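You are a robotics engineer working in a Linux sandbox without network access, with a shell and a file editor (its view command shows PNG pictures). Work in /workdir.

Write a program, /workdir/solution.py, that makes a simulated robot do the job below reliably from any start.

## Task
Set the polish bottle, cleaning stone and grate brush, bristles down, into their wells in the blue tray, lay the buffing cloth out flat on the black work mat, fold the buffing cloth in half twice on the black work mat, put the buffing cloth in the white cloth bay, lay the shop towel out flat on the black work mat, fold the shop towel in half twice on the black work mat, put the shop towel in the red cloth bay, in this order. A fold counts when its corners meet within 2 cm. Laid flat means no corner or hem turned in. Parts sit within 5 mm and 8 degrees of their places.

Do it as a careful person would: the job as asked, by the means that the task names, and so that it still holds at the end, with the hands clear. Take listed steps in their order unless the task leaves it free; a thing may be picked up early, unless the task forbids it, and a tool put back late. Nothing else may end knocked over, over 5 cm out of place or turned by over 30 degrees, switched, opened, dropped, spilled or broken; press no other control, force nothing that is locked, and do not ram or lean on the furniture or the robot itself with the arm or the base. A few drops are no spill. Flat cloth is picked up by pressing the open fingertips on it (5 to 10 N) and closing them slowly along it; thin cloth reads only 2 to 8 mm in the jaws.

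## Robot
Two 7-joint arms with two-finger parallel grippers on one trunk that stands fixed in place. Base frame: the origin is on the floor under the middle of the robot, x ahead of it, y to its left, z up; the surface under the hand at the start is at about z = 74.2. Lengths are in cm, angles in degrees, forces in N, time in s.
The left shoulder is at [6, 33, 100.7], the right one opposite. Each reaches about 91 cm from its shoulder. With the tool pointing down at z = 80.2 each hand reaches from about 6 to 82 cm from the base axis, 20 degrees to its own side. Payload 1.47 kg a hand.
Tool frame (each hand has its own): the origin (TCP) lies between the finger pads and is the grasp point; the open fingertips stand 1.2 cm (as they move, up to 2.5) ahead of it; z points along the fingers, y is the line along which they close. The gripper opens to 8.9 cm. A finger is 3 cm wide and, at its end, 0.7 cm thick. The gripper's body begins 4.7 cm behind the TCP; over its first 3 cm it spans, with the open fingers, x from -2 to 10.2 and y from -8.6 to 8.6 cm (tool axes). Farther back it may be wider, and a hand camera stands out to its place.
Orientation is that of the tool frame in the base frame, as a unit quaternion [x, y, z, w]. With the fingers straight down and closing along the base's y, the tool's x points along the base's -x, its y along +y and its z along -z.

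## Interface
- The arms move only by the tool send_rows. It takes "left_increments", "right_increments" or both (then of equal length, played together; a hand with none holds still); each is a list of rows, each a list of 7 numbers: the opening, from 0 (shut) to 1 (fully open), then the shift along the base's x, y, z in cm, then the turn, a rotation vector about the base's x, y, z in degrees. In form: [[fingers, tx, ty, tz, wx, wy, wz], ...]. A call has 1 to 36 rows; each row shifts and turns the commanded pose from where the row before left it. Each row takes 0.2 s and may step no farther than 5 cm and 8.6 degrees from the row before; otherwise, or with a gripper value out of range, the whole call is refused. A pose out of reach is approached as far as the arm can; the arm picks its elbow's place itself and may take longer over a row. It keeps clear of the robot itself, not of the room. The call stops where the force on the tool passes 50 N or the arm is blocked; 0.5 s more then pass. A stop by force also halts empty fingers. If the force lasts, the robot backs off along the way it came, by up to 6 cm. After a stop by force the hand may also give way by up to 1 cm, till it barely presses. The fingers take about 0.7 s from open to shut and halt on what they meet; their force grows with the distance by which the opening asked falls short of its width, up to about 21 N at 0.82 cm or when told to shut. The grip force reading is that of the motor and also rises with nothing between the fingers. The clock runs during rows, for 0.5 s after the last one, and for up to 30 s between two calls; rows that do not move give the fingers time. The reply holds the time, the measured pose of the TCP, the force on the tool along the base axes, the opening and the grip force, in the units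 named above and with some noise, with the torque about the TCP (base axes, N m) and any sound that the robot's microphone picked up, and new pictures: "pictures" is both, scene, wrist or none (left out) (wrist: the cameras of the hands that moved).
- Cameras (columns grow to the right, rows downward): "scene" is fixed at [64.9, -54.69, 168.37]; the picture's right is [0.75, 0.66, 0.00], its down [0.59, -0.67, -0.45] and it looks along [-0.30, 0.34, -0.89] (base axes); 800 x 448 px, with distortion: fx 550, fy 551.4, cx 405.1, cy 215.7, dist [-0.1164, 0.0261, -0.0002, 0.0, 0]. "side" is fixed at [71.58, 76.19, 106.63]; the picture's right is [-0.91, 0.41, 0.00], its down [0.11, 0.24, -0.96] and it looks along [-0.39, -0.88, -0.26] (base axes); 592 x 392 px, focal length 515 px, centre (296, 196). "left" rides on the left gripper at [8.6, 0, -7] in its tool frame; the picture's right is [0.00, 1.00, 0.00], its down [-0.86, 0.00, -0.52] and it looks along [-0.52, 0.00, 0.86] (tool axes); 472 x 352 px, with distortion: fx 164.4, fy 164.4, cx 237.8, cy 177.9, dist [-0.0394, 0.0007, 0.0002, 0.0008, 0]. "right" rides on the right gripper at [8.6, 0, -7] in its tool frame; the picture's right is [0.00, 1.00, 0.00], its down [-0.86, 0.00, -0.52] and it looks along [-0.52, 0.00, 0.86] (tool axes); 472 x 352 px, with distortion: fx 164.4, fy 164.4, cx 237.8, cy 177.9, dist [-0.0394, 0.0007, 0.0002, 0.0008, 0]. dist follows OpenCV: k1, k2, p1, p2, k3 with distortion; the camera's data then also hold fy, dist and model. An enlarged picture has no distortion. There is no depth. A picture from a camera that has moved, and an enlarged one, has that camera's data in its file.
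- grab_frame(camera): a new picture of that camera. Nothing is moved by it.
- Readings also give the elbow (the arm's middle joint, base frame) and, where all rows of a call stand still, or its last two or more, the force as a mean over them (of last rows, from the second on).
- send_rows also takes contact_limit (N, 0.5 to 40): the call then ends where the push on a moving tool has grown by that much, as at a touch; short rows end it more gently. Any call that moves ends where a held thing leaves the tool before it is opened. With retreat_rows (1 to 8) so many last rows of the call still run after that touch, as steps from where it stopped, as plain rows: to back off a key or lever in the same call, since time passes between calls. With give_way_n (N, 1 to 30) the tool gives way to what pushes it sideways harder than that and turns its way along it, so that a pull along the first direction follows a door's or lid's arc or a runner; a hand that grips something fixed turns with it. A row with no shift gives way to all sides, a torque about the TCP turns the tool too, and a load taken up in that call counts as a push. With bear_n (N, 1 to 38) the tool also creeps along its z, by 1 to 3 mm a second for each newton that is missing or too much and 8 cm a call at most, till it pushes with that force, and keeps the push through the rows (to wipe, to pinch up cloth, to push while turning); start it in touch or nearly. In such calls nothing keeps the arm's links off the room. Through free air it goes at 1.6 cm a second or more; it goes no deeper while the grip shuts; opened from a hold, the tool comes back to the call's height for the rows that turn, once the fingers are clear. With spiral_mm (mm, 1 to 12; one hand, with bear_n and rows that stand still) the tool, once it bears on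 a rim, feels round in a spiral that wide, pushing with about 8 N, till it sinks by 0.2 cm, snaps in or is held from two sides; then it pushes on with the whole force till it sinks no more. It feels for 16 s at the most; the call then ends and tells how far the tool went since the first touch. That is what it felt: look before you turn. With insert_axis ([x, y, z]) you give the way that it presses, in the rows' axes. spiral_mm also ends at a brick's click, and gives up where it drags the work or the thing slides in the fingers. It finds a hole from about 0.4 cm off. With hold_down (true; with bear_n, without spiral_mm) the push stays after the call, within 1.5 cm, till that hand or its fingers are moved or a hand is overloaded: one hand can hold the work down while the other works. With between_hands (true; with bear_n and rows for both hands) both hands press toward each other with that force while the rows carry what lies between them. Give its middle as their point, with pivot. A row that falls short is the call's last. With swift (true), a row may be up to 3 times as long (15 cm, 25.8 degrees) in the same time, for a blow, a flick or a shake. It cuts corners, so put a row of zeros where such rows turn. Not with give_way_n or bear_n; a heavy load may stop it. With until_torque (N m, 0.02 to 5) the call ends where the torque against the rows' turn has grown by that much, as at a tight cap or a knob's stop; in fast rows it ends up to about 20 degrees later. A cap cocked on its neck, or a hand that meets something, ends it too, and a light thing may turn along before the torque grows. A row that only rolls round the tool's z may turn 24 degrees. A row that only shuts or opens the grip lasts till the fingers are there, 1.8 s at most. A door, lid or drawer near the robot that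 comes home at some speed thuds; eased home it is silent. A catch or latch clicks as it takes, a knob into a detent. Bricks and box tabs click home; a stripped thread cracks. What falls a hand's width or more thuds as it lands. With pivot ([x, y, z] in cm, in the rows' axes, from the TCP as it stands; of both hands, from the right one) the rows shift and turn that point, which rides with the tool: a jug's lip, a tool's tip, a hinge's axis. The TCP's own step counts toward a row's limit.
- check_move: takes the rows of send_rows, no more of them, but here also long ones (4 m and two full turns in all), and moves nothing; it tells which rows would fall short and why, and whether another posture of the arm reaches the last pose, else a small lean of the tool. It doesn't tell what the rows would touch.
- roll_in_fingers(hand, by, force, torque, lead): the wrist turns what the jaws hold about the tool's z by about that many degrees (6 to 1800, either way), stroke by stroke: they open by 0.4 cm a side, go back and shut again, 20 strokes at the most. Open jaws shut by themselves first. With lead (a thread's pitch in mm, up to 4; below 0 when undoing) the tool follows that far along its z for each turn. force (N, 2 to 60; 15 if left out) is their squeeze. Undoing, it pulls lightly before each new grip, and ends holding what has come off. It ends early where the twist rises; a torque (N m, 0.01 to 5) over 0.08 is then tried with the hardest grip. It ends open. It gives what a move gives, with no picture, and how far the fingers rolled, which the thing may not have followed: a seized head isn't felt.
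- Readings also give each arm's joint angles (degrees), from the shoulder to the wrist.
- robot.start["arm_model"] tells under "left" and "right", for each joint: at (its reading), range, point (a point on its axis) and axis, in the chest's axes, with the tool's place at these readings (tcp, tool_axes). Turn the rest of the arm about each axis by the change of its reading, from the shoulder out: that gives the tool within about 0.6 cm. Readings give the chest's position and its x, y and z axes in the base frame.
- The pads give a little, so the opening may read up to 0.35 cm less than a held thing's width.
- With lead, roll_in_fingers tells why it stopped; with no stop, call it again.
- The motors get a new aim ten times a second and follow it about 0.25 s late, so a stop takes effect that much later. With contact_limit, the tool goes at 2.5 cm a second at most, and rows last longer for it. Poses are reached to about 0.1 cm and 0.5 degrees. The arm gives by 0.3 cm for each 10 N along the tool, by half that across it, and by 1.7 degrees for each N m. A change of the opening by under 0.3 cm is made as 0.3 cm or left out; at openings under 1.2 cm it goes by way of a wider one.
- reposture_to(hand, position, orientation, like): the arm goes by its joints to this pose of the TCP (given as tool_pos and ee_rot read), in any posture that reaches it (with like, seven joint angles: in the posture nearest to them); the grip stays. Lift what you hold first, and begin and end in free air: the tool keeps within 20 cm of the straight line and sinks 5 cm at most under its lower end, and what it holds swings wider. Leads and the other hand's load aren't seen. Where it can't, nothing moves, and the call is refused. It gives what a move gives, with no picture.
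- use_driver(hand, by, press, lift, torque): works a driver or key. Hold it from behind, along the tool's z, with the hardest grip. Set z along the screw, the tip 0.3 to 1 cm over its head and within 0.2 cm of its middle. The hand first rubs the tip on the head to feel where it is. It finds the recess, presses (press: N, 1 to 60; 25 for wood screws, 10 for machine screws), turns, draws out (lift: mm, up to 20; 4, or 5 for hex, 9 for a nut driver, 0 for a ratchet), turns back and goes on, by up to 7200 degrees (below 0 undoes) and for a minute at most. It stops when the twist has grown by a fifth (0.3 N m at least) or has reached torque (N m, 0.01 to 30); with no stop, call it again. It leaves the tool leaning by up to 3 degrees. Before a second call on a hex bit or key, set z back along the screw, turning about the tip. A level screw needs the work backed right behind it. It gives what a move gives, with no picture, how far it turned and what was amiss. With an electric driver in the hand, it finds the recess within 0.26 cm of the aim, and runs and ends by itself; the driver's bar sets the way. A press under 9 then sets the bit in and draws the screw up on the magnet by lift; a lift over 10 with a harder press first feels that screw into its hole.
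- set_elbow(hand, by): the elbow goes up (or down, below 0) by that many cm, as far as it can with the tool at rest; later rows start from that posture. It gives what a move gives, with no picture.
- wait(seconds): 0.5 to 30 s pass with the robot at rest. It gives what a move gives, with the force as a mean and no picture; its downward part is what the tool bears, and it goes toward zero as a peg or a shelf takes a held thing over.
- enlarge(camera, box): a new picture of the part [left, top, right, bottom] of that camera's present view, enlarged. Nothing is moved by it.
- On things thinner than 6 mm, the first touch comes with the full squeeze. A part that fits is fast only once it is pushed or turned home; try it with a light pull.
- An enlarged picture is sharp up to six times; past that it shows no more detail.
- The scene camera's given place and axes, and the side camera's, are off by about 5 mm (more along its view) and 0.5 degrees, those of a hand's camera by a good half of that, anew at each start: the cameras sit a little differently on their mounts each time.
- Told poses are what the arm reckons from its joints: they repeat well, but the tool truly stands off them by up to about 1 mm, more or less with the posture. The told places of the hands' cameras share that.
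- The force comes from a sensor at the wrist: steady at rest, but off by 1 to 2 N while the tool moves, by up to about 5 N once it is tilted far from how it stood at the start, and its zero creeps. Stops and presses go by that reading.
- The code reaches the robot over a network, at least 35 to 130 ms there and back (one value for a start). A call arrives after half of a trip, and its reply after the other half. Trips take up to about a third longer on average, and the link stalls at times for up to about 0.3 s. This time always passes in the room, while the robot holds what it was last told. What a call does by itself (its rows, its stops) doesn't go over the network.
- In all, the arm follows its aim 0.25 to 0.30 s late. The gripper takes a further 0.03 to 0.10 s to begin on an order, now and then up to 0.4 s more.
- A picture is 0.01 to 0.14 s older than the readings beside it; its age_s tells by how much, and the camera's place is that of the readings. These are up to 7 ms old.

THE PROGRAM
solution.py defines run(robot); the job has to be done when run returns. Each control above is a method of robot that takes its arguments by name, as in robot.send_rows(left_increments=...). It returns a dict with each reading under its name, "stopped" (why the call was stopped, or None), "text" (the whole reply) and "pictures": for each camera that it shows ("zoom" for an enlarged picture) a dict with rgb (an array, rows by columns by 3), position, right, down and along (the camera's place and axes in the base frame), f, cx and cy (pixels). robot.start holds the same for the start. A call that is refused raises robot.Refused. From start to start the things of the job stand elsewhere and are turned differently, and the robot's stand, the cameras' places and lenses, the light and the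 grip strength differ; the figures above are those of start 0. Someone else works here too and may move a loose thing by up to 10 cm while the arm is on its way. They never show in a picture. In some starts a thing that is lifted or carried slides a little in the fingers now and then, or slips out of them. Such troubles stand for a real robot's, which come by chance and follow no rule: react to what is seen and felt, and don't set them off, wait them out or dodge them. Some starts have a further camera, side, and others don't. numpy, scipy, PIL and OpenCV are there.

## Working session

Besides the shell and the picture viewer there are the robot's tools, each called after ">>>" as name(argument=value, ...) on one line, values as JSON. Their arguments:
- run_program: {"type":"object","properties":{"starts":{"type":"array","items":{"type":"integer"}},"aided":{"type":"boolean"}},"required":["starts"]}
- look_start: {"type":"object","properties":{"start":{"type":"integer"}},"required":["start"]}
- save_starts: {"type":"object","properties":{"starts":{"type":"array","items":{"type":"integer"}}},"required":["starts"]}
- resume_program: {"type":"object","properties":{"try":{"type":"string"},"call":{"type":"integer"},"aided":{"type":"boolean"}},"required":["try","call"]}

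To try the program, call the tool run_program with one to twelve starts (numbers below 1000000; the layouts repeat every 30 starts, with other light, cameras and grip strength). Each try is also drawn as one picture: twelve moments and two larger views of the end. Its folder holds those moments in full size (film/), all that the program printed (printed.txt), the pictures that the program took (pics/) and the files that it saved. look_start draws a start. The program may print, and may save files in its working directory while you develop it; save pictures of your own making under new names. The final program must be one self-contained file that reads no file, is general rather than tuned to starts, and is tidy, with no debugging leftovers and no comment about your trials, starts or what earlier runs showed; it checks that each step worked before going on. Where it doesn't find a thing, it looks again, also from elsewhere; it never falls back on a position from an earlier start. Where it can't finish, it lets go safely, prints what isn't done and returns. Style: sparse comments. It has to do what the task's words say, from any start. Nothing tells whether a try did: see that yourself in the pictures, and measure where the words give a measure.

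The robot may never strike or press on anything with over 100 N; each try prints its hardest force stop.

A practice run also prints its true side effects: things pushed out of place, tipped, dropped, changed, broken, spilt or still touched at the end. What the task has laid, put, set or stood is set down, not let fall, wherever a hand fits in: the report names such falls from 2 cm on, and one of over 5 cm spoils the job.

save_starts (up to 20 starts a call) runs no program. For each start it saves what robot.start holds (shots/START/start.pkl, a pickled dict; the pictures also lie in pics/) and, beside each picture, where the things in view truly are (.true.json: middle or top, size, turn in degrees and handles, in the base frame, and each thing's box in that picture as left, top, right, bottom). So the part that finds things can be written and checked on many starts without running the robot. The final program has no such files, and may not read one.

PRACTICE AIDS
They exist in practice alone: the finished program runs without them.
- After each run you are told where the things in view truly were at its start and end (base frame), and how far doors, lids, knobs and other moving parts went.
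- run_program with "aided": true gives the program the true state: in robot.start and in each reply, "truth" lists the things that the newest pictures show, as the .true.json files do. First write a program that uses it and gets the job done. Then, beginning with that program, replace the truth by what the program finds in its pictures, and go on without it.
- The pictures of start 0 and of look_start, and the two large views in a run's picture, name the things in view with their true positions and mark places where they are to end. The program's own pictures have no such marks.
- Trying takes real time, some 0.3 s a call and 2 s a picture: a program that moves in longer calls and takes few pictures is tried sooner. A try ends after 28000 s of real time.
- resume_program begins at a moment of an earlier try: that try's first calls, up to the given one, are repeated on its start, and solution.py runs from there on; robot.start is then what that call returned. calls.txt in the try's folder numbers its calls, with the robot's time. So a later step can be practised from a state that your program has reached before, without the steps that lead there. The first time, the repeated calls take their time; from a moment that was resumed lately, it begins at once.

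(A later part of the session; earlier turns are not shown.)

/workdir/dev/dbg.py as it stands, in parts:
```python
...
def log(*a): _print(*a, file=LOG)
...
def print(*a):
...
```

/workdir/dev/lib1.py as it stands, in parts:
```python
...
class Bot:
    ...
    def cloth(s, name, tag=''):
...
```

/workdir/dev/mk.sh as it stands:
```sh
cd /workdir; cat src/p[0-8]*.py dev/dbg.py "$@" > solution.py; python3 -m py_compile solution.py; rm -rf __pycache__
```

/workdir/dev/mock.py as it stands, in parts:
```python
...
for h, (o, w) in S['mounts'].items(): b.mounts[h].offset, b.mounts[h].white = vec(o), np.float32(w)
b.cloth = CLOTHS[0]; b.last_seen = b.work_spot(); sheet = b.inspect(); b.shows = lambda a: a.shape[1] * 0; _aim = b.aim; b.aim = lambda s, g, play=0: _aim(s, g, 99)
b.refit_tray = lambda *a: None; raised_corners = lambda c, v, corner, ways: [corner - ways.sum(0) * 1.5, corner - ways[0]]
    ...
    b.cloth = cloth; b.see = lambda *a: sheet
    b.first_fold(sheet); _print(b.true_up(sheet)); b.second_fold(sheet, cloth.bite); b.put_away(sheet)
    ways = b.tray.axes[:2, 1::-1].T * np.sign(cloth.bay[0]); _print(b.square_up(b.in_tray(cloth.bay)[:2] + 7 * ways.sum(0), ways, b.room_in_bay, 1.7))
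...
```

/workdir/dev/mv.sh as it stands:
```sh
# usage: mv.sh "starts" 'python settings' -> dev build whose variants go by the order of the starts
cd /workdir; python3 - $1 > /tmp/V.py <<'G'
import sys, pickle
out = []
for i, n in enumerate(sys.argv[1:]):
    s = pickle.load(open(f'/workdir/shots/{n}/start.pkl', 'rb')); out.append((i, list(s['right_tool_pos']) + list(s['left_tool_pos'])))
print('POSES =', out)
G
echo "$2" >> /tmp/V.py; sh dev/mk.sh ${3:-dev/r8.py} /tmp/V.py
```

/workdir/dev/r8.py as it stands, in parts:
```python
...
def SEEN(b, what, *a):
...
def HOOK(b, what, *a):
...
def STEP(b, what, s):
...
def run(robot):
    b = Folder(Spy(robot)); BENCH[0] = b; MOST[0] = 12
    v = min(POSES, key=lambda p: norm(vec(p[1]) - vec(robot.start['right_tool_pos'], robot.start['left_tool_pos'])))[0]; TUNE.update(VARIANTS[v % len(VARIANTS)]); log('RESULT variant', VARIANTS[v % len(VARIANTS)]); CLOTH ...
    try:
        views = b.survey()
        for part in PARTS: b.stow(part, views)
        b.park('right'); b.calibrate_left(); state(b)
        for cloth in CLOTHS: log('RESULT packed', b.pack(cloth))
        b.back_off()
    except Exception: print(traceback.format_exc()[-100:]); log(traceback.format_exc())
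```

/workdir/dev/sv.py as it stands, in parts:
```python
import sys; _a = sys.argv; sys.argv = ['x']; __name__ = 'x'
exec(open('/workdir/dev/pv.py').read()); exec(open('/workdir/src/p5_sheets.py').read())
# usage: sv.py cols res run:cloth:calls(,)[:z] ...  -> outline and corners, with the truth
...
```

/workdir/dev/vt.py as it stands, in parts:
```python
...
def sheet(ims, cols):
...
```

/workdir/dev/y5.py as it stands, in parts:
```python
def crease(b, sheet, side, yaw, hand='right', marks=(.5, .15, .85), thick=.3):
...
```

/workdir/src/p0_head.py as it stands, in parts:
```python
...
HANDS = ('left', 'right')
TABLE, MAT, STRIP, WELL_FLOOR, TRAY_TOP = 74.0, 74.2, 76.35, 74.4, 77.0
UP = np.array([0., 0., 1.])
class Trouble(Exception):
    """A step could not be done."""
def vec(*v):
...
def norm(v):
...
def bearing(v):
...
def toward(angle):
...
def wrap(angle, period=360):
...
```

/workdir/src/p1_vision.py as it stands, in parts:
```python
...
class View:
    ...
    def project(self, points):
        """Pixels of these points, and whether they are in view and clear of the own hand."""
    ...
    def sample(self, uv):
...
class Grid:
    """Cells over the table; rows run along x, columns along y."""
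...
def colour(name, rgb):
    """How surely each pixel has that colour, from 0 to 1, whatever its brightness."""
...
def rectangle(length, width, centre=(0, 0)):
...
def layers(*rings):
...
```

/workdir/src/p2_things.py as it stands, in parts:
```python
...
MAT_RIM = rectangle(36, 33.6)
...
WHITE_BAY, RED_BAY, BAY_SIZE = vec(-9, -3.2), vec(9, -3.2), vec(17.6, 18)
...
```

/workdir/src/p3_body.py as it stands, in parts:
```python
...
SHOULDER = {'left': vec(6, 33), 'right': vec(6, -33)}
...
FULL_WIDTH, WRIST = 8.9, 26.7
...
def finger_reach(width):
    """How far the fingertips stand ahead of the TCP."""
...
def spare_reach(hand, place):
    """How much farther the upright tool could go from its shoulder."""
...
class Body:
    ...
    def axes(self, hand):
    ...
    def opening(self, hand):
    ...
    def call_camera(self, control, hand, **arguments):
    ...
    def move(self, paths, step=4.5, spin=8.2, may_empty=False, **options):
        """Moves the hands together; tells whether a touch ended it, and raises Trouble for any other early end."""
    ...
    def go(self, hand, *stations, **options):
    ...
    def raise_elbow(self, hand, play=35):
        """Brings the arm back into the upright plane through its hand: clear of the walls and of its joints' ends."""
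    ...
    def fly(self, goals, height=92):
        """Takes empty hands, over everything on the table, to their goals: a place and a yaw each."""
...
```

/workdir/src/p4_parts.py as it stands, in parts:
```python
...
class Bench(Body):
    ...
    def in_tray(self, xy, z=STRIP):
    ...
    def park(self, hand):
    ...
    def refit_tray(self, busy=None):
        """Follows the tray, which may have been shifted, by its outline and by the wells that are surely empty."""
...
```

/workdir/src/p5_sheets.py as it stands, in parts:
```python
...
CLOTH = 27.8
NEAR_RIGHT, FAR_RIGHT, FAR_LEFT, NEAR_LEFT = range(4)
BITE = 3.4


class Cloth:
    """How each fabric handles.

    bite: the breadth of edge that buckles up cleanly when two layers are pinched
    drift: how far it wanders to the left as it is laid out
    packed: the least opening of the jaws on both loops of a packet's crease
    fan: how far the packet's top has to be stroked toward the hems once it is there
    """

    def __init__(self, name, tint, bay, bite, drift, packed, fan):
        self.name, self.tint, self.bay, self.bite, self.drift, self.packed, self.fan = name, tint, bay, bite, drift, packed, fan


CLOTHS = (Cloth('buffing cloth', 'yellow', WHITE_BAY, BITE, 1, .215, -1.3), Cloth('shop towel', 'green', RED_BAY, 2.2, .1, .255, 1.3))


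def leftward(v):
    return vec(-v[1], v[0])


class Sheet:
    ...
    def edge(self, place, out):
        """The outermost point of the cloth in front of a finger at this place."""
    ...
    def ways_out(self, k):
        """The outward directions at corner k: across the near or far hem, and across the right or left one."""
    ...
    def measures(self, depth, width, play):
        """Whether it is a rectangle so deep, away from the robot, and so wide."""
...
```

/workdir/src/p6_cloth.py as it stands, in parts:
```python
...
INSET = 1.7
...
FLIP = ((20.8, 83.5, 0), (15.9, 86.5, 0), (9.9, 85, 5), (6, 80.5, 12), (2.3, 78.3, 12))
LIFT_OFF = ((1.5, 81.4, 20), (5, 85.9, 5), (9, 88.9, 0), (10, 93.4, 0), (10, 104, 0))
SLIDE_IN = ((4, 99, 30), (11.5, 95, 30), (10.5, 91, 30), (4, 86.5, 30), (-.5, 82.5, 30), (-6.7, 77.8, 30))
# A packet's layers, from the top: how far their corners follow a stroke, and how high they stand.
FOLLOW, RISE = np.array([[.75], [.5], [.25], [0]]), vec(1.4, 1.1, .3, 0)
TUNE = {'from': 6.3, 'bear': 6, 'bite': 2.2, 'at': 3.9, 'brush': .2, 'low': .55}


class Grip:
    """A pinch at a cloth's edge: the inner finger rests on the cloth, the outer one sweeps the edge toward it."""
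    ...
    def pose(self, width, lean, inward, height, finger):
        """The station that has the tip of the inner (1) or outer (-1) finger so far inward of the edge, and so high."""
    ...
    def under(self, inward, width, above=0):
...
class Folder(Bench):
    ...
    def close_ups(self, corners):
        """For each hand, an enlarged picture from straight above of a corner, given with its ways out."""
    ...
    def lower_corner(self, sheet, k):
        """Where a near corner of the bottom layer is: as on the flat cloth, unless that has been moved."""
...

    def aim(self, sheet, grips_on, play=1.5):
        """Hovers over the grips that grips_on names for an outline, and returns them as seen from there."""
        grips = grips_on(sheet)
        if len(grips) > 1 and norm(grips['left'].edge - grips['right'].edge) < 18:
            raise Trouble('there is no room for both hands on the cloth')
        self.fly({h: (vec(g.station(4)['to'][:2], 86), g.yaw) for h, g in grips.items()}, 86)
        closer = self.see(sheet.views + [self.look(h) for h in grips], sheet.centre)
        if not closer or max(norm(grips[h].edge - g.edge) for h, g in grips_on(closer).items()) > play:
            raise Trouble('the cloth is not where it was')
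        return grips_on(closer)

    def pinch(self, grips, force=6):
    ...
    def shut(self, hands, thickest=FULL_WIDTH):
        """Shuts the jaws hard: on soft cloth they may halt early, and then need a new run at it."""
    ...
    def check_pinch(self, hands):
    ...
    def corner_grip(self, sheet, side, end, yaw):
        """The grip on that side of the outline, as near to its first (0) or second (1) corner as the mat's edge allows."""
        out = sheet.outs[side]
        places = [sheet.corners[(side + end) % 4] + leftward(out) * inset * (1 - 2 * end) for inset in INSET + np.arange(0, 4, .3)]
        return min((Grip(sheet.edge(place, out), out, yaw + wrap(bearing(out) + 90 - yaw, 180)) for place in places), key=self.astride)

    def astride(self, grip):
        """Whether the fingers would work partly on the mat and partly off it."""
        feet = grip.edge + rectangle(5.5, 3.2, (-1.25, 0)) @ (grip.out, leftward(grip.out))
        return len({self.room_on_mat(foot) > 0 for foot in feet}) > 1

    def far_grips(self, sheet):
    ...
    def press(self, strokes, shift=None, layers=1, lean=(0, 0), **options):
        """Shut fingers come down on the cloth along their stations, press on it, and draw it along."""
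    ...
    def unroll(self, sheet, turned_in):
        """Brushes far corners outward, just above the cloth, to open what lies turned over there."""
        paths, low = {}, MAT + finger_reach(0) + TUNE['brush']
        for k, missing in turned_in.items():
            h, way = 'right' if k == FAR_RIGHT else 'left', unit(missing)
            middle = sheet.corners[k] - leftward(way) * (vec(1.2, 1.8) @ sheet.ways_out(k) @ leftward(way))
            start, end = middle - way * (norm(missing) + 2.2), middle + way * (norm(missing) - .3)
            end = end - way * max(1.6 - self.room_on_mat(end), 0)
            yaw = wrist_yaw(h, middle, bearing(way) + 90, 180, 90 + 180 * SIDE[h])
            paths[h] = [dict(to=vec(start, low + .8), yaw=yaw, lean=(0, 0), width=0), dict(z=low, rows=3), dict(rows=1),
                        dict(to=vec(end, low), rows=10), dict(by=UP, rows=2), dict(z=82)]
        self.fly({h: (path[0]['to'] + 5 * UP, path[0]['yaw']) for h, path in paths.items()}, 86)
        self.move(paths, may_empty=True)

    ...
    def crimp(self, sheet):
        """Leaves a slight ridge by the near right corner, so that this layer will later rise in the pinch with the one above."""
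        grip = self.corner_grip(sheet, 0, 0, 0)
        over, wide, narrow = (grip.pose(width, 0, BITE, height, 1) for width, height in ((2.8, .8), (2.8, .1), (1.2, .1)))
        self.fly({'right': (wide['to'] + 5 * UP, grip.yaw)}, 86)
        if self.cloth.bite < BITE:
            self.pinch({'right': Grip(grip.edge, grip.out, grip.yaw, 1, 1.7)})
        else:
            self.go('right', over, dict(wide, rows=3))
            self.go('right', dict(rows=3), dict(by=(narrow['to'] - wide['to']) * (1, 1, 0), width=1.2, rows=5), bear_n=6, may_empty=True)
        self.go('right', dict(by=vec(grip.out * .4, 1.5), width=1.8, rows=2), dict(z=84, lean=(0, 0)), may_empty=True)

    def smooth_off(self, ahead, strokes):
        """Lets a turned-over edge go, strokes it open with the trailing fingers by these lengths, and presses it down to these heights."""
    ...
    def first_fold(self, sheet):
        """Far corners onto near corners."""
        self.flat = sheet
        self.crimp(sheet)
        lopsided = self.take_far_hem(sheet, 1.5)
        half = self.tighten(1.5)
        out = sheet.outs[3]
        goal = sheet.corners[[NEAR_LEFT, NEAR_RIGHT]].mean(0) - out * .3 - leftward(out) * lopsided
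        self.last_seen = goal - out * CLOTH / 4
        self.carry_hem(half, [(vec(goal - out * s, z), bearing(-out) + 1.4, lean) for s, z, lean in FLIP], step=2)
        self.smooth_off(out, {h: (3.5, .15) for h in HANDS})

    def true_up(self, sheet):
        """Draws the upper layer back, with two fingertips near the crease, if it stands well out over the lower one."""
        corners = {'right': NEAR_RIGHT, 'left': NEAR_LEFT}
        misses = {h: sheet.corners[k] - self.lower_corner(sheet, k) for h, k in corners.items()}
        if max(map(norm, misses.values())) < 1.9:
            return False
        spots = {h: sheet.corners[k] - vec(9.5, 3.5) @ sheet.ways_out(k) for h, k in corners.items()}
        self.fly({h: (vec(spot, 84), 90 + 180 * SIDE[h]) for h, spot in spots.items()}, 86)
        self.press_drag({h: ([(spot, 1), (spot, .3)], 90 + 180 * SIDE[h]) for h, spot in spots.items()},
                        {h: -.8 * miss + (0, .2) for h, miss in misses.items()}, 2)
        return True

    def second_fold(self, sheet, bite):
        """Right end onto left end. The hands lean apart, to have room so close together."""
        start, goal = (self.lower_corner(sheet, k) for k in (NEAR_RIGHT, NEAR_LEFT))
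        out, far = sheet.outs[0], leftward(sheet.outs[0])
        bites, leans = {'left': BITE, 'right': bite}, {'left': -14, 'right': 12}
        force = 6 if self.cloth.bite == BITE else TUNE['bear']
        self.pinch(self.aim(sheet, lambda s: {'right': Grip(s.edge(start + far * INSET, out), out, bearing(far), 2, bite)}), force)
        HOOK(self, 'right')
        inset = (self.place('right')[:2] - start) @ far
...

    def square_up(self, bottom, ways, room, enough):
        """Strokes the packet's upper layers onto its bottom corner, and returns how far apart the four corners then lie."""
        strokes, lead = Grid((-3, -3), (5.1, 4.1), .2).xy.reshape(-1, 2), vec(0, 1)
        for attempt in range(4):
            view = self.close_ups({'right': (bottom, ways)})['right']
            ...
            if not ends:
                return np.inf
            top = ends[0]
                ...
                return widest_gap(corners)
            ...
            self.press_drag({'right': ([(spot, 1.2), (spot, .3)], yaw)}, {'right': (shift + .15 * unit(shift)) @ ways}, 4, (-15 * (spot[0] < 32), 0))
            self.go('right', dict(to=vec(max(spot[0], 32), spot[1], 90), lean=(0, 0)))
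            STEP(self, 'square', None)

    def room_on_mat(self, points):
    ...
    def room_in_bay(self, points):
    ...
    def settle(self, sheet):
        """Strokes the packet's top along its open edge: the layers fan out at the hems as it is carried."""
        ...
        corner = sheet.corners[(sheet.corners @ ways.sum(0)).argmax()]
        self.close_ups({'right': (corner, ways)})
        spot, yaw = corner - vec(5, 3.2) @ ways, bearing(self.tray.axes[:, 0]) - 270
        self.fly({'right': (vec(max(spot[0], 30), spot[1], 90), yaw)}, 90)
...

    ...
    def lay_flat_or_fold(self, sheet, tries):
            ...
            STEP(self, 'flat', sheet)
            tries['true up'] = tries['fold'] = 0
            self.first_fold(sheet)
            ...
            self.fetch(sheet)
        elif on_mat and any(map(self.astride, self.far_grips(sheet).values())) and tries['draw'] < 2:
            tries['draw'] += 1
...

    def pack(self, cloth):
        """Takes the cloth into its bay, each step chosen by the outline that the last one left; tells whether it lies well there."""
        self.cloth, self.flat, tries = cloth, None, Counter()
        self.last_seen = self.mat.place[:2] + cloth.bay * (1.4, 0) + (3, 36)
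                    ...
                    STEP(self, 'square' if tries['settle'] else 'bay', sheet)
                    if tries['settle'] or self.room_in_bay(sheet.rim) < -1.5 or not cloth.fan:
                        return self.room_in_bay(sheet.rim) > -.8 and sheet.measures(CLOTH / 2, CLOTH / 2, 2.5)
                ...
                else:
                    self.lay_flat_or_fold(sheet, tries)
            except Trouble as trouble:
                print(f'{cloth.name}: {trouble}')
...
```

```bash
cd /workdir; cp src/p6_cloth.py dev/p6_116.py; cp src/p5_sheets.py dev/p5_116.py; python3 - <<'E'
import re
def sub(s, a, b):
    assert s.count(a) == 1, (s.count(a), a)
    return s.replace(a, b)
p = 'src/p5_sheets.py'; s = open(p).read()
a = s.index('class Cloth:'); b = s.index('def leftward')
s = s[:a] + '''class Cloth:
    """How each fabric handles.

    bite, bear: the breadth of edge, and the push, with which two layers buckle up together in a pinch
    drift: how far it wanders to the left as it is laid out
    offset: how far to the left the first fold is set, to leave the lower layer's right edge bare for the next pinch
    fan: how far the packet's top has to be stroked toward the hems once it lies in the bay
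    """

    def __init__(self, name, tint, bay, is_stiff, bite, bear, drift, offset, fan):
        self.name, self.tint, self.bay, self.is_stiff = name, tint, bay, is_stiff
        self.bite, self.bear, self.drift, self.offset, self.fan = bite, bear, drift, offset, fan


CLOTHS = (Cloth('buffing cloth', 'yellow', WHITE_BAY, is_stiff=False, bite=BITE, bear=6, drift=1, offset=0, fan=-1.3),
          Cloth('shop towel', 'green', RED_BAY, is_stiff=True, bite=2.7, bear=10, drift=.1, offset=.7, fan=1.3))


''' + s[b:]
open(p, 'w').write(s)

p = 'src/p6_cloth.py'; s = open(p).read()
s = sub(s, "TUNE = {'from': 6.3, 'bear': 6, 'bite': 2.2, 'at': 3.9, 'brush': .2, 'low': .55}\n", "")
s = sub(s, "finger_reach(0) + TUNE['brush']", "finger_reach(0) + .2")
s = sub(s, '''    def aim(self, sheet, grips_on, play=1.5):''', '''    def aim(self, sheet, grips_on, is_held=False):''')
s = sub(s, '''        if not closer or max(norm(grips[h].edge - g.edge) for h, g in grips_on(closer).items()) > play:
            raise Trouble('the cloth is not where it was')
        return grips_on(closer)
''', '''        if closer and max(norm(grips[h].edge - g.edge) for h, g in grips_on(closer).items()) < (2.5 if is_held else 1.5):
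            return grips_on(closer)
        if not is_held:
            raise Trouble('the cloth is not where it was')
        return grips
''')
s = sub(s, '''        return min((Grip(sheet.edge(place, out), out, yaw + wrap(bearing(out) + 90 - yaw, 180)) for place in places), key=self.astride)

    def astride(self, grip):
        """Whether the fingers would work partly on the mat and partly off it."""
        feet = grip.edge + rectangle(5.5, 3.2, (-1.25, 0)) @ (grip.out, leftward(grip.out))
        return len({self.room_on_mat(foot) > 0 for foot in feet}) > 1
''', '''        grips = [Grip(sheet.edge(place, out), out, yaw + wrap(bearing(out) + 90 - yaw, 180)) for place in places]
        return min(grips, key=lambda grip: self.astride(grip, 1))

    def astride(self, grip, axis):
        """Whether the fingers would work across the mat's near or far edge (0), or across its right or left one (1)."""
        feet = grip.edge + rectangle(5.5, 3.2, (-1.25, 0)) @ (grip.out, leftward(grip.out))
        return len(set(np.abs((feet - self.mat.place[:2]) @ self.mat.axes[:2, axis]) < MAT_RIM[0][axis])) > 1
''')
s = sub(s, "any(map(self.astride, self.far_grips(sheet).values()))", "any(self.astride(grip, 0) for grip in self.far_grips(sheet).values())")
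s = sub(s, '''        over, wide, narrow = (grip.pose(width, 0, BITE, height, 1) for width, height in ((2.8, .8), (2.8, .1), (1.2, .1)))
        self.fly({'right': (wide['to'] + 5 * UP, grip.yaw)}, 86)
        if self.cloth.bite < BITE:''', '''        over, wide, narrow = (grip.pose(width, 0, BITE, height, 1) for width, height in ((2.8, .8), (2.8, .1), (1.2, .1)))
        self.fly({'right': (wide['to'] + 5 * UP, grip.yaw)}, 86)
        if self.cloth.is_stiff:''')
s = sub(s, "- out * .3 - leftward(out) * lopsided", "- out * .3 - leftward(out) * (lopsided + self.cloth.offset)")
s = sub(s, "def true_up(self, sheet):", "def true_up(self, sheet, play):")
s = sub(s, "if max(map(norm, misses.values())) < 1.9:", "if max(map(norm, misses.values())) < play:")
a = s.index('    def second_fold'); b = s.index('    def square_up')
s = s[:a] + '''    def take_right_end(self, sheet, bite):
        """Pinches both layers by the hem and by the crease, and lifts them a little. The hands lean apart, to have room so close together."""
        start, out, far = self.lower_corner(sheet, NEAR_RIGHT), sheet.outs[0], leftward(sheet.outs[0])
        self.pinch(self.aim(sheet, lambda s: {'right': Grip(s.edge(start + far * INSET, out), out, bearing(far), 2, bite)}), self.cloth.bear)
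        HOOK(self, 'right')
        inset = (self.place('right')[:2] - start) @ far
        if not (.17 if self.cloth.is_stiff else .25) < self.opening('right') < 1.2:
            raise Trouble('the two layers are not both in the fingers')
        self.go('right', dict(by=vec(-far * .65, 0), z=77.3, lean=far * 15, rows=3))
        place = sheet.corners[FAR_RIGHT] - far * 3.3
        self.pinch(self.aim(sheet, lambda s: {'left': Grip(s.edge(place, out) + far * 1.5, out, bearing(far) + 180, 2, BITE)}, True), self.cloth.bear)
        HOOK(self, 'left')
        self.check_pinch(HANDS)
        apart = (self.place('left') - self.place('right'))[:2] @ far + .5
        share = np.clip((spare_reach('left', self.place('left')) - 2) / 5, 0, 1)
        back = {h: [dict(to=self.place(h) + vec(-out * .9, .5), lean=self.lean(h))] for h in HANDS}
        self.move({'left': [dict(by=vec(-out * 1.8 + far * .6 * share, 3), lean=far * LEANS['left'] * share)],
                   'right': [dict(by=vec(-out * 1.8 + far * .1 * share, 3), lean=far * (15 - 3 * share))]}, step=2)
        if self.shows(self.place('right')[:2] + Grid((-3, 1), (4, 4), .25).xy.reshape(-1, 2) @ (far, out)) > 10:
            self.move(back, step=2, may_empty=True)
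            raise Trouble('a layer has stayed on the mat')
        return {'right': inset, 'left': inset + apart}

    def second_fold(self, sheet, bite):
        """Right end onto left end. A stiff cloth is set down a little short and then brushed open."""
        from_hem = self.take_right_end(sheet, bite)
        goal, ahead, across, paths = self.lower_corner(sheet, NEAR_LEFT), sheet.outs[2], -leftward(sheet.outs[2]), {}
        for h in HANDS:
            line = goal + across * (from_hem[h] + .4 - (BITE - bite) / 2)
            short = TUNE['short'] * (self.cloth.is_stiff and h == 'right') + bite - self.cloth.bite
            paths[h] = [dict(to=vec(line - ahead * (s + short * (CLOTH / 2 - s) / 11.6), z), yaw=bearing(across) + 180 * (h == 'left'),
                             lean=across * LEANS[h] - ahead * lean) for s, z, lean in FLIP]
        self.last_seen = sheet.centre + ahead * CLOTH / 4
        self.move(paths, step=2)
        self.check_pinch(HANDS)
        self.smooth_off(ahead, {'left': (BITE + .5, 1.2), 'right': (bite + .5, .45)})
        self.move({h: [dict(by=vec(-across * LEANS[h] / 3, 4), lean=(0, 0))] for h in HANDS})
        self.park('left')
        if self.cloth.is_stiff:
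            HOOK(self, 'unbrushed')
            low = MAT + finger_reach(0) + .55
            self.go('right', *[dict(to=vec(goal + across * INSET - ahead * s, low + up), width=0, rows=rows)
                               for s, up, rows in ((6, 4, 1), (6, .2, 3), (5, 0, 2), (1.5, 0, 6), (.8, .8, 2), (.8, 4, 1))], may_empty=True)

    def shows(self, spots):
        """On how many of these spots of the mat the right hand's camera sees the cloth."""
        view = View(self.call_camera('grab_frame', 'right'), self.mounts['right'])
        uv, seen = view.project(layers((spots, MAT + .1)))
        share = colour(self.cloth.tint, view.sample(uv[None]))[0] * seen
        SEEN(self, 'behind', share.sum(), seen.sum())
        return share.sum()

    def crease_grip(self, edge, out, slants):
        """The scoop at this edge with the first lean, and skew toward the right, that the arm reaches."""
        for lean, skew in slants:
            way = toward(bearing(out) - skew)
            if spare_reach('right', vec(edge + way * (.6 + WRIST * np.sin(np.radians(lean))), MAT)) > .3:
                break
        return Grip(edge, way, bearing(way) - 90, lean=lean)

    def scoop(self, grip):
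        """One finger slides under the crease, the other comes down on it, and the jaws shut on all its layers."""
        first, last = vec(1.5, 4.5), vec(1.8, 1.3)
        for _ in range(3):
            stages = [grip.under(*stage) for stage in np.linspace(first, last, 11)]
            self.go('right', dict(stages[0], rows=6), dict(rows=1), *stages[1:], dict(rows=1), may_empty=True)
            self.go('right', dict(grip.under(last[0], .4), width=0), may_empty=True)
            if self.now['right_gripper_force'] < 11 or self.opening('right') > .55:
                self.shut(['right'], .55)
            HOOK(self, 'closed')
            if self.opening('right') < .7:
                break
            last -= (.3, .15)
        self.check_pinch(['right'])

    def lift_packet(self, sheet, side):
        """Takes the packet by the crease on that side while the left hand holds it still, and lifts it till it hangs free."""
        out = sheet.outs[side]
        place = sheet.corners[NEAR_LEFT] + sheet.outs[1 - side] * 6.3 + out * CLOTH / 2
        grip = self.aim(sheet, lambda s: {'right': self.crease_grip(s.edge(place, out), out, SLANTS[side])})['right']
        self.go('right', grip.under(-1, 4.5, 5), grip.under(-.8, 4.5, .6), dict(grip.under(-.6, 4.5), rows=3))
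        pin, yaw = sheet.edge(place, -out) + out * 3.9, bearing(out) + 360 - 180 * side
        self.fly({'left': (vec(pin - out * 5, 86), yaw)}, 88)
        self.press({'left': ([(pin, 1.2), (pin, .3)], yaw)}, None, 4, out * 12, hold_down=True)
        self.go('left', dict(rows=3), bear_n=12, hold_down=True, may_empty=True)
        self.scoop(grip)
        self.go('left', dict(by=.6 * UP, rows=2), dict(by=vec(-out, 1.2)), dict(by=vec(-out * 2, 1.5)),
                dict(by=vec(sheet.outs[2] * 10 - out * 4, 8), lean=(0, 0)), may_empty=True)
        HOOK(self, 'scooped')
        self.park('left')
        stations = [dict(to=vec(self.place('right')[:2] - out * back, z), lean=-out * lean) for back, z, lean in LIFT_OFF]
        self.go('right', *stations[:2], step=2)
        if side == FAR and self.shows(grip.edge + Grid((-1.8, 0), (-.3, 5), .25).xy.reshape(-1, 2) @ (out, leftward(out))) > 2:
            self.go('right', stations[0], grip.under(1.8, .4, .5), dict(grip.under(1.6, 3, .3), rows=3), dict(grip.under(-1, 3, .3), rows=5),
                    step=2, may_empty=True)
            raise Trouble('a layer has stayed on the mat')
        self.go('right', *stations[2:], step=2)
        self.go('right', dict(yaw=min(self.yaw('right'), -130)))
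        self.raise_elbow('right')

    def put_away(self, sheet, side):
        """Draws the packet in over the bay's outer wall, so that it lies down in one piece."""
        self.refit_tray()
        self.lift_packet(sheet, side)
        end, yaw = np.sign(self.cloth.bay[0]), bearing(self.tray.axes[:, 0]) - 270
        outward = self.tray.axes[:2, 0] * end
        bay = self.last_seen = self.in_tray(self.cloth.bay)[:2]
        self.go('right', dict(to=vec(max(bay[0], 40), bay[1], 104), yaw=yaw), step=3)
        self.raise_elbow('right', 8)
        HOOK(self, 'over')
        tilt = end * toward(np.clip(bearing(bay - SHOULDER['right']), -4, 4))
        self.go('right', *[dict(to=vec(bay + outward * s, z), lean=tilt * lean) for s, z, lean in SLIDE_IN], step=1.5)
        self.check_pinch(['right'])
        self.go('right', dict(by=vec(-outward * .4, .3), width=2.4, rows=2), dict(by=vec(-outward, 2), rows=3), dict(by=3 * UP),
                dict(z=92, lean=(0, 0)), may_empty=True)

''' + s[b:]
s = sub(s, "# A packet's layers, from the top", """# How the hands lean in the second fold; and the leans and skews of a scoop at the packet's right and far crease.
LEANS = {'left': -14, 'right': 12}
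SLANTS = (((35, 0),), ((30, 9), (29, 12), (27, 14), (25, 16)))
TUNE = {'short': .45}
# A packet's layers, from the top""")
s = sub(s, '''        self.close_ups({'right': (corner, ways)})
        spot, yaw = corner''', '''        self.close_ups({'right': (corner, ways)})  # DEV
        spot, yaw = corner''')
s = sub(s, '''        self.go('right', dict(to=vec(max(spot[0], 32), spot[1], 90), lean=(0, 0)))
        self.close_ups({'right': (corner, ways)})
''', '''        self.go('right', dict(to=vec(max(spot[0], 32), spot[1], 90), lean=(0, 0)))
        self.close_ups({'right': (corner, ways)})  # DEV
''')
a = s.index("                    if tries['settle'] or self.room_in_bay"); b = s.index("                else:\n                    self.lay_flat_or_fold")
s = s[:a] + '''                    if tries['settle'] or side != FAR or self.room_in_bay(sheet.rim) < -1.5:
                        return self.room_in_bay(sheet.rim) > -.8 and sheet.measures(CLOTH / 2, CLOTH / 2, 2.5)
                    tries['settle'] += 1
                    self.settle(sheet)
                elif self.flat and sheet.area < 300:
                    STEP(self, 'fold2', sheet)
                    self.park('left')
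                    if not cloth.is_stiff:
                        self.square_up(self.lower_corner(sheet, NEAR_LEFT), sheet.ways_out(NEAR_LEFT), self.room_on_mat, 1.85)
                    if cloth.is_stiff: self.close_ups({'right': (self.lower_corner(sheet, NEAR_LEFT), sheet.ways_out(NEAR_LEFT))})  # DEV
                    tries['lift'] += 1
                    side = FAR if tries['lift'] == tries['fold'] == 1 else RIGHT
                    self.put_away(sheet, side)
                elif self.flat and sheet.measures(CLOTH / 2 + .3, CLOTH + .2, 4.5):
                    STEP(self, 'fold1', sheet)
                    tries['true up'] += 1
                    if tries['true up'] > 2 or not self.true_up(sheet, 1.2 if tries['fold'] else 1.9):
                        tries['true up'], tries['fold'] = 0, tries['fold'] + 1
                        self.second_fold(sheet, min(cloth.bite + .6 * (tries['fold'] - 1), BITE))
''' + s[b:]
s = sub(s, "self.cloth, self.flat, tries = cloth, None, Counter()", "self.cloth, self.flat, side, tries = cloth, None, None, Counter()")
s = sub(s, "tries['true up'] = tries['fold'] = 0", "tries['true up'] = tries['fold'] = tries['lift'] = 0")
open(p, 'w').write(s)
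p = 'src/p5_sheets.py'; s = open(p).read()
s = sub(s, "NEAR_RIGHT, FAR_RIGHT, FAR_LEFT, NEAR_LEFT = range(4)\n", "NEAR_RIGHT, FAR_RIGHT, FAR_LEFT, NEAR_LEFT = range(4)\nRIGHT, FAR = 0, 1\n")
open(p, 'w').write(s)
E
grep -n "TUNE\|bite [<=]" src/*.py; grep -n "def in_tray" -A3 src/*.py; grep -n "\bRIGHT\b\|\bFAR\b" src/p[0-4]*.py
sed -i "s/; CLOTHS\[1\].bite = TUNE\['bite'\]/; [setattr(CLOTHS[1], k, TUNE[k]) for k in ('bite', 'bear', 'offset') if k in TUNE]/" dev/r8.py
sed -i "s/_print(b.true_up(sheet)); b.second_fold(sheet, cloth.bite); b.put_away(sheet)/_print(b.true_up(sheet, 0)); b.second_fold(sheet, cloth.bite); b.put_away(sheet, 0); b.put_away(sheet, 1)/; s/b.aim = lambda s, g, play=0: _aim(s, g, 99)/b.aim = lambda s, g, h=0: _aim(s, g, True)/" dev/mock.py
```

```text
src/p6_cloth.py:14:TUNE = {'short': .45}
src/p6_cloth.py:341:            short = TUNE['short'] * (self.cloth.is_stiff and h == 'right') + bite - self.cloth.bite
src/p4_parts.py:12:    def in_tray(self, xy, z=STRIP):
src/p4_parts.py-13-        return vec(self.tray.apply(vec(xy, 0))[:2], z)
src/p4_parts.py-14-
src/p4_parts.py-15-    def park(self, hand):
```

```bash
cd /workdir; python3 - <<'E'
p='src/p6_cloth.py'; s=open(p).read()
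a="short = TUNE['short'] * (self.cloth.is_stiff and h == 'right') + bite - self.cloth.bite"
assert a in s
s=s.replace(a,"short = (TUNE['short'] + .65 * (bite - self.cloth.bite)) * (self.cloth.is_stiff and h == 'right')")
open(p,'w').write(s)
E
cat > dev/bp.py <<'E'
"""bp.py RUNS: seen outline of packets in the bays, in the tray's frame from the bay's middle"""
import sys, re, glob, ast, numpy as np
for d in sorted(sum((glob.glob(f'/workdir/runs/{r}_*') for r in sys.argv[1:]), [])):
    L = open(d + '/log.txt').read().split('\n')
    for i, l in enumerate(L):
        w = l.split()
        if l.startswith('RESULT') and len(w) > 2 and w[2] in ('bay', 'square') and 'seen' in L[i + 1]:
            c = np.array(ast.literal_eval(L[i + 1].split('corners ')[1])); S = eval(next(x for x in L[i:] if x.startswith('STATE')).split(' ', 2)[2])
            t, a = S['tray']; a = np.radians(a); R = np.array([[np.cos(a), -np.sin(a)], [np.sin(a), np.cos(a)]])
            q = (c - t[:2]) @ R - ((-9, -3.2) if w[1] == 'yellow' else (9, -3.2))
            print(d.split('/')[-1].ljust(12), w[1].ljust(6), w[2].ljust(6), w[-3], 'x', q[:, 0].min().round(1), q[:, 0].max().round(1), 'y', q[:, 1].min().round(1), q[:, 1].max().round(1), 'turn', round(float(np.degrees(np.arctan2(*(q[1] - q[0] + q[2] - q[3])[::-1])))))
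E
python3 dev/bp.py 116 | grep " bay " | sort -k2,2; python3 dev/bp.py 104 | grep " bay " | sort -k2,2 | head -24
```

```text
116_start0   green  bay    1.9 x -7.8 8.0 y -6.3 8.0 turn 1
116_start1   green  bay    3.9 x -10.5 8.1 y -8.8 7.3 turn -3
116_start2   green  bay    11.4 x -9.5 9.6 y -6.2 13.4 turn 18
116_start3   green  bay    7.2 x -8.9 9.3 y -5.7 11.5 turn 20
116_start7   green  bay    12.9 x -8.9 8.6 y -5.6 13.9 turn 15
116_start8   green  bay    4.3 x -10.4 10.1 y -8.4 9.3 turn -14
116_start9   green  bay    2.7 x -8.5 8.5 y -5.3 10.1 turn -2
116_start0   yellow bay    6.4 x -8.7 7.3 y -6.6 9.1 turn -2
116_start1   yellow bay    8.6 x -11.9 7.0 y -6.3 12.3 turn -22
116_start2   yellow bay    3.0 x -8.4 8.3 y -6.3 8.4 turn 3
116_start3   yellow bay    3.1 x -8.0 8.3 y -6.7 9.8 turn -8
116_start7   yellow bay    3.6 x -9.1 8.4 y -7.4 10.7 turn 9
116_start8   yellow bay    4.1 x -9.3 7.9 y -7.0 8.1 turn -7
116_start9   yellow bay    2.9 x -8.1 9.1 y -7.5 9.0 turn -9
116_start10  green  bay    12.1 x -9.6 9.6 y -8.1 10.2 turn -8
116_start11  green  bay    11.6 x -9.9 9.5 y -5.6 16.0 turn 14
116_start14  green  bay    13.4 x -8.3 12.7 y -6.5 14.1 turn 15
116_start15  green  bay    17.1 x -10.4 13.1 y -9.0 10.4 turn -1
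116_start10  yellow bay    3.7 x -8.4 7.8 y -6.2 8.2 turn 4
116_start11  yellow bay    2.1 x -7.9 10.3 y -7.0 10.2 turn -15
116_start14  yellow bay    2.9 x -8.8 9.2 y -6.8 8.3 turn -8
116_start15  yellow bay    2.0 x -7.4 7.4 y -6.7 8.9 turn -3
104_start0   green  bay    2.1 x -7.6 7.7 y -7.9 7.2 turn 0
104_start2   green  bay    2.6 x -8.5 10.2 y -8.9 9.2 turn 15
104_start3   green  bay    2.8 x -8.0 7.7 y -7.9 7.1 turn 3
104_start4   green  bay    3.7 x -9.2 7.7 y -7.7 6.1 turn 0
104_start8   green  bay    3.5 x -9.8 10.4 y -7.4 7.1 turn 5
104_start9   green  bay    2.7 x -8.9 9.8 y -8.3 8.5 turn 12
104_start0   yellow bay    4.2 x -8.9 8.5 y -7.5 8.5 turn -8
104_start2   yellow bay    5.2 x -8.8 7.7 y -7.9 8.0 turn -3
104_start3   yellow bay    3.4 x -8.0 7.7 y -7.1 7.7 turn 0
104_start4   yellow bay    3.3 x -10.2 8.2 y -8.3 9.9 turn -13
104_start8   yellow bay    2.8 x -9.2 7.8 y -8.3 7.4 turn -6
104_start9   yellow bay    4.6 x -9.3 7.8 y -7.9 8.4 turn -7
104_start12  green  bay    2.0 x -8.0 7.4 y -8.1 6.6 turn -1
104_start14  green  bay    3.8 x -7.7 8.7 y -7.9 6.7 turn 3
104_start17  green  bay    5.2 x -7.3 8.7 y -9.3 8.1 turn 2
104_start25  green  bay    3.3 x -8.6 7.3 y -8.1 6.8 turn 1
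104_start12  yellow bay    5.1 x -8.6 7.6 y -7.9 6.8 turn -1
104_start14  yellow bay    4.0 x -10.2 7.8 y -7.9 9.5 turn -11
104_start17  yellow bay    5.5 x -9.5 7.8 y -8.1 7.7 turn -6
104_start18  yellow bay    2.5 x -8.5 8.8 y -8.4 6.5 turn -4
104_start25  yellow bay    2.9 x -9.4 7.4 y -8.7 7.4 turn -4
```

```bash
cd /workdir; sed -i 's/bay = self.last_seen = self.in_tray(self.cloth.bay)\[:2\]/bay = self.last_seen = self.in_tray(self.cloth.bay - (0, side == FAR))[:2]/' src/p6_cloth.py
sh dev/mv.sh "0 1 2 3 4 7 8 9 10 11 14 15" "VARIANTS=[dict()]"; python3 dev/mock.py 2>&1 | tail -8
```

```text
True
2.121320343559642
None
True
2.121320343559642
None
calls [332]
```

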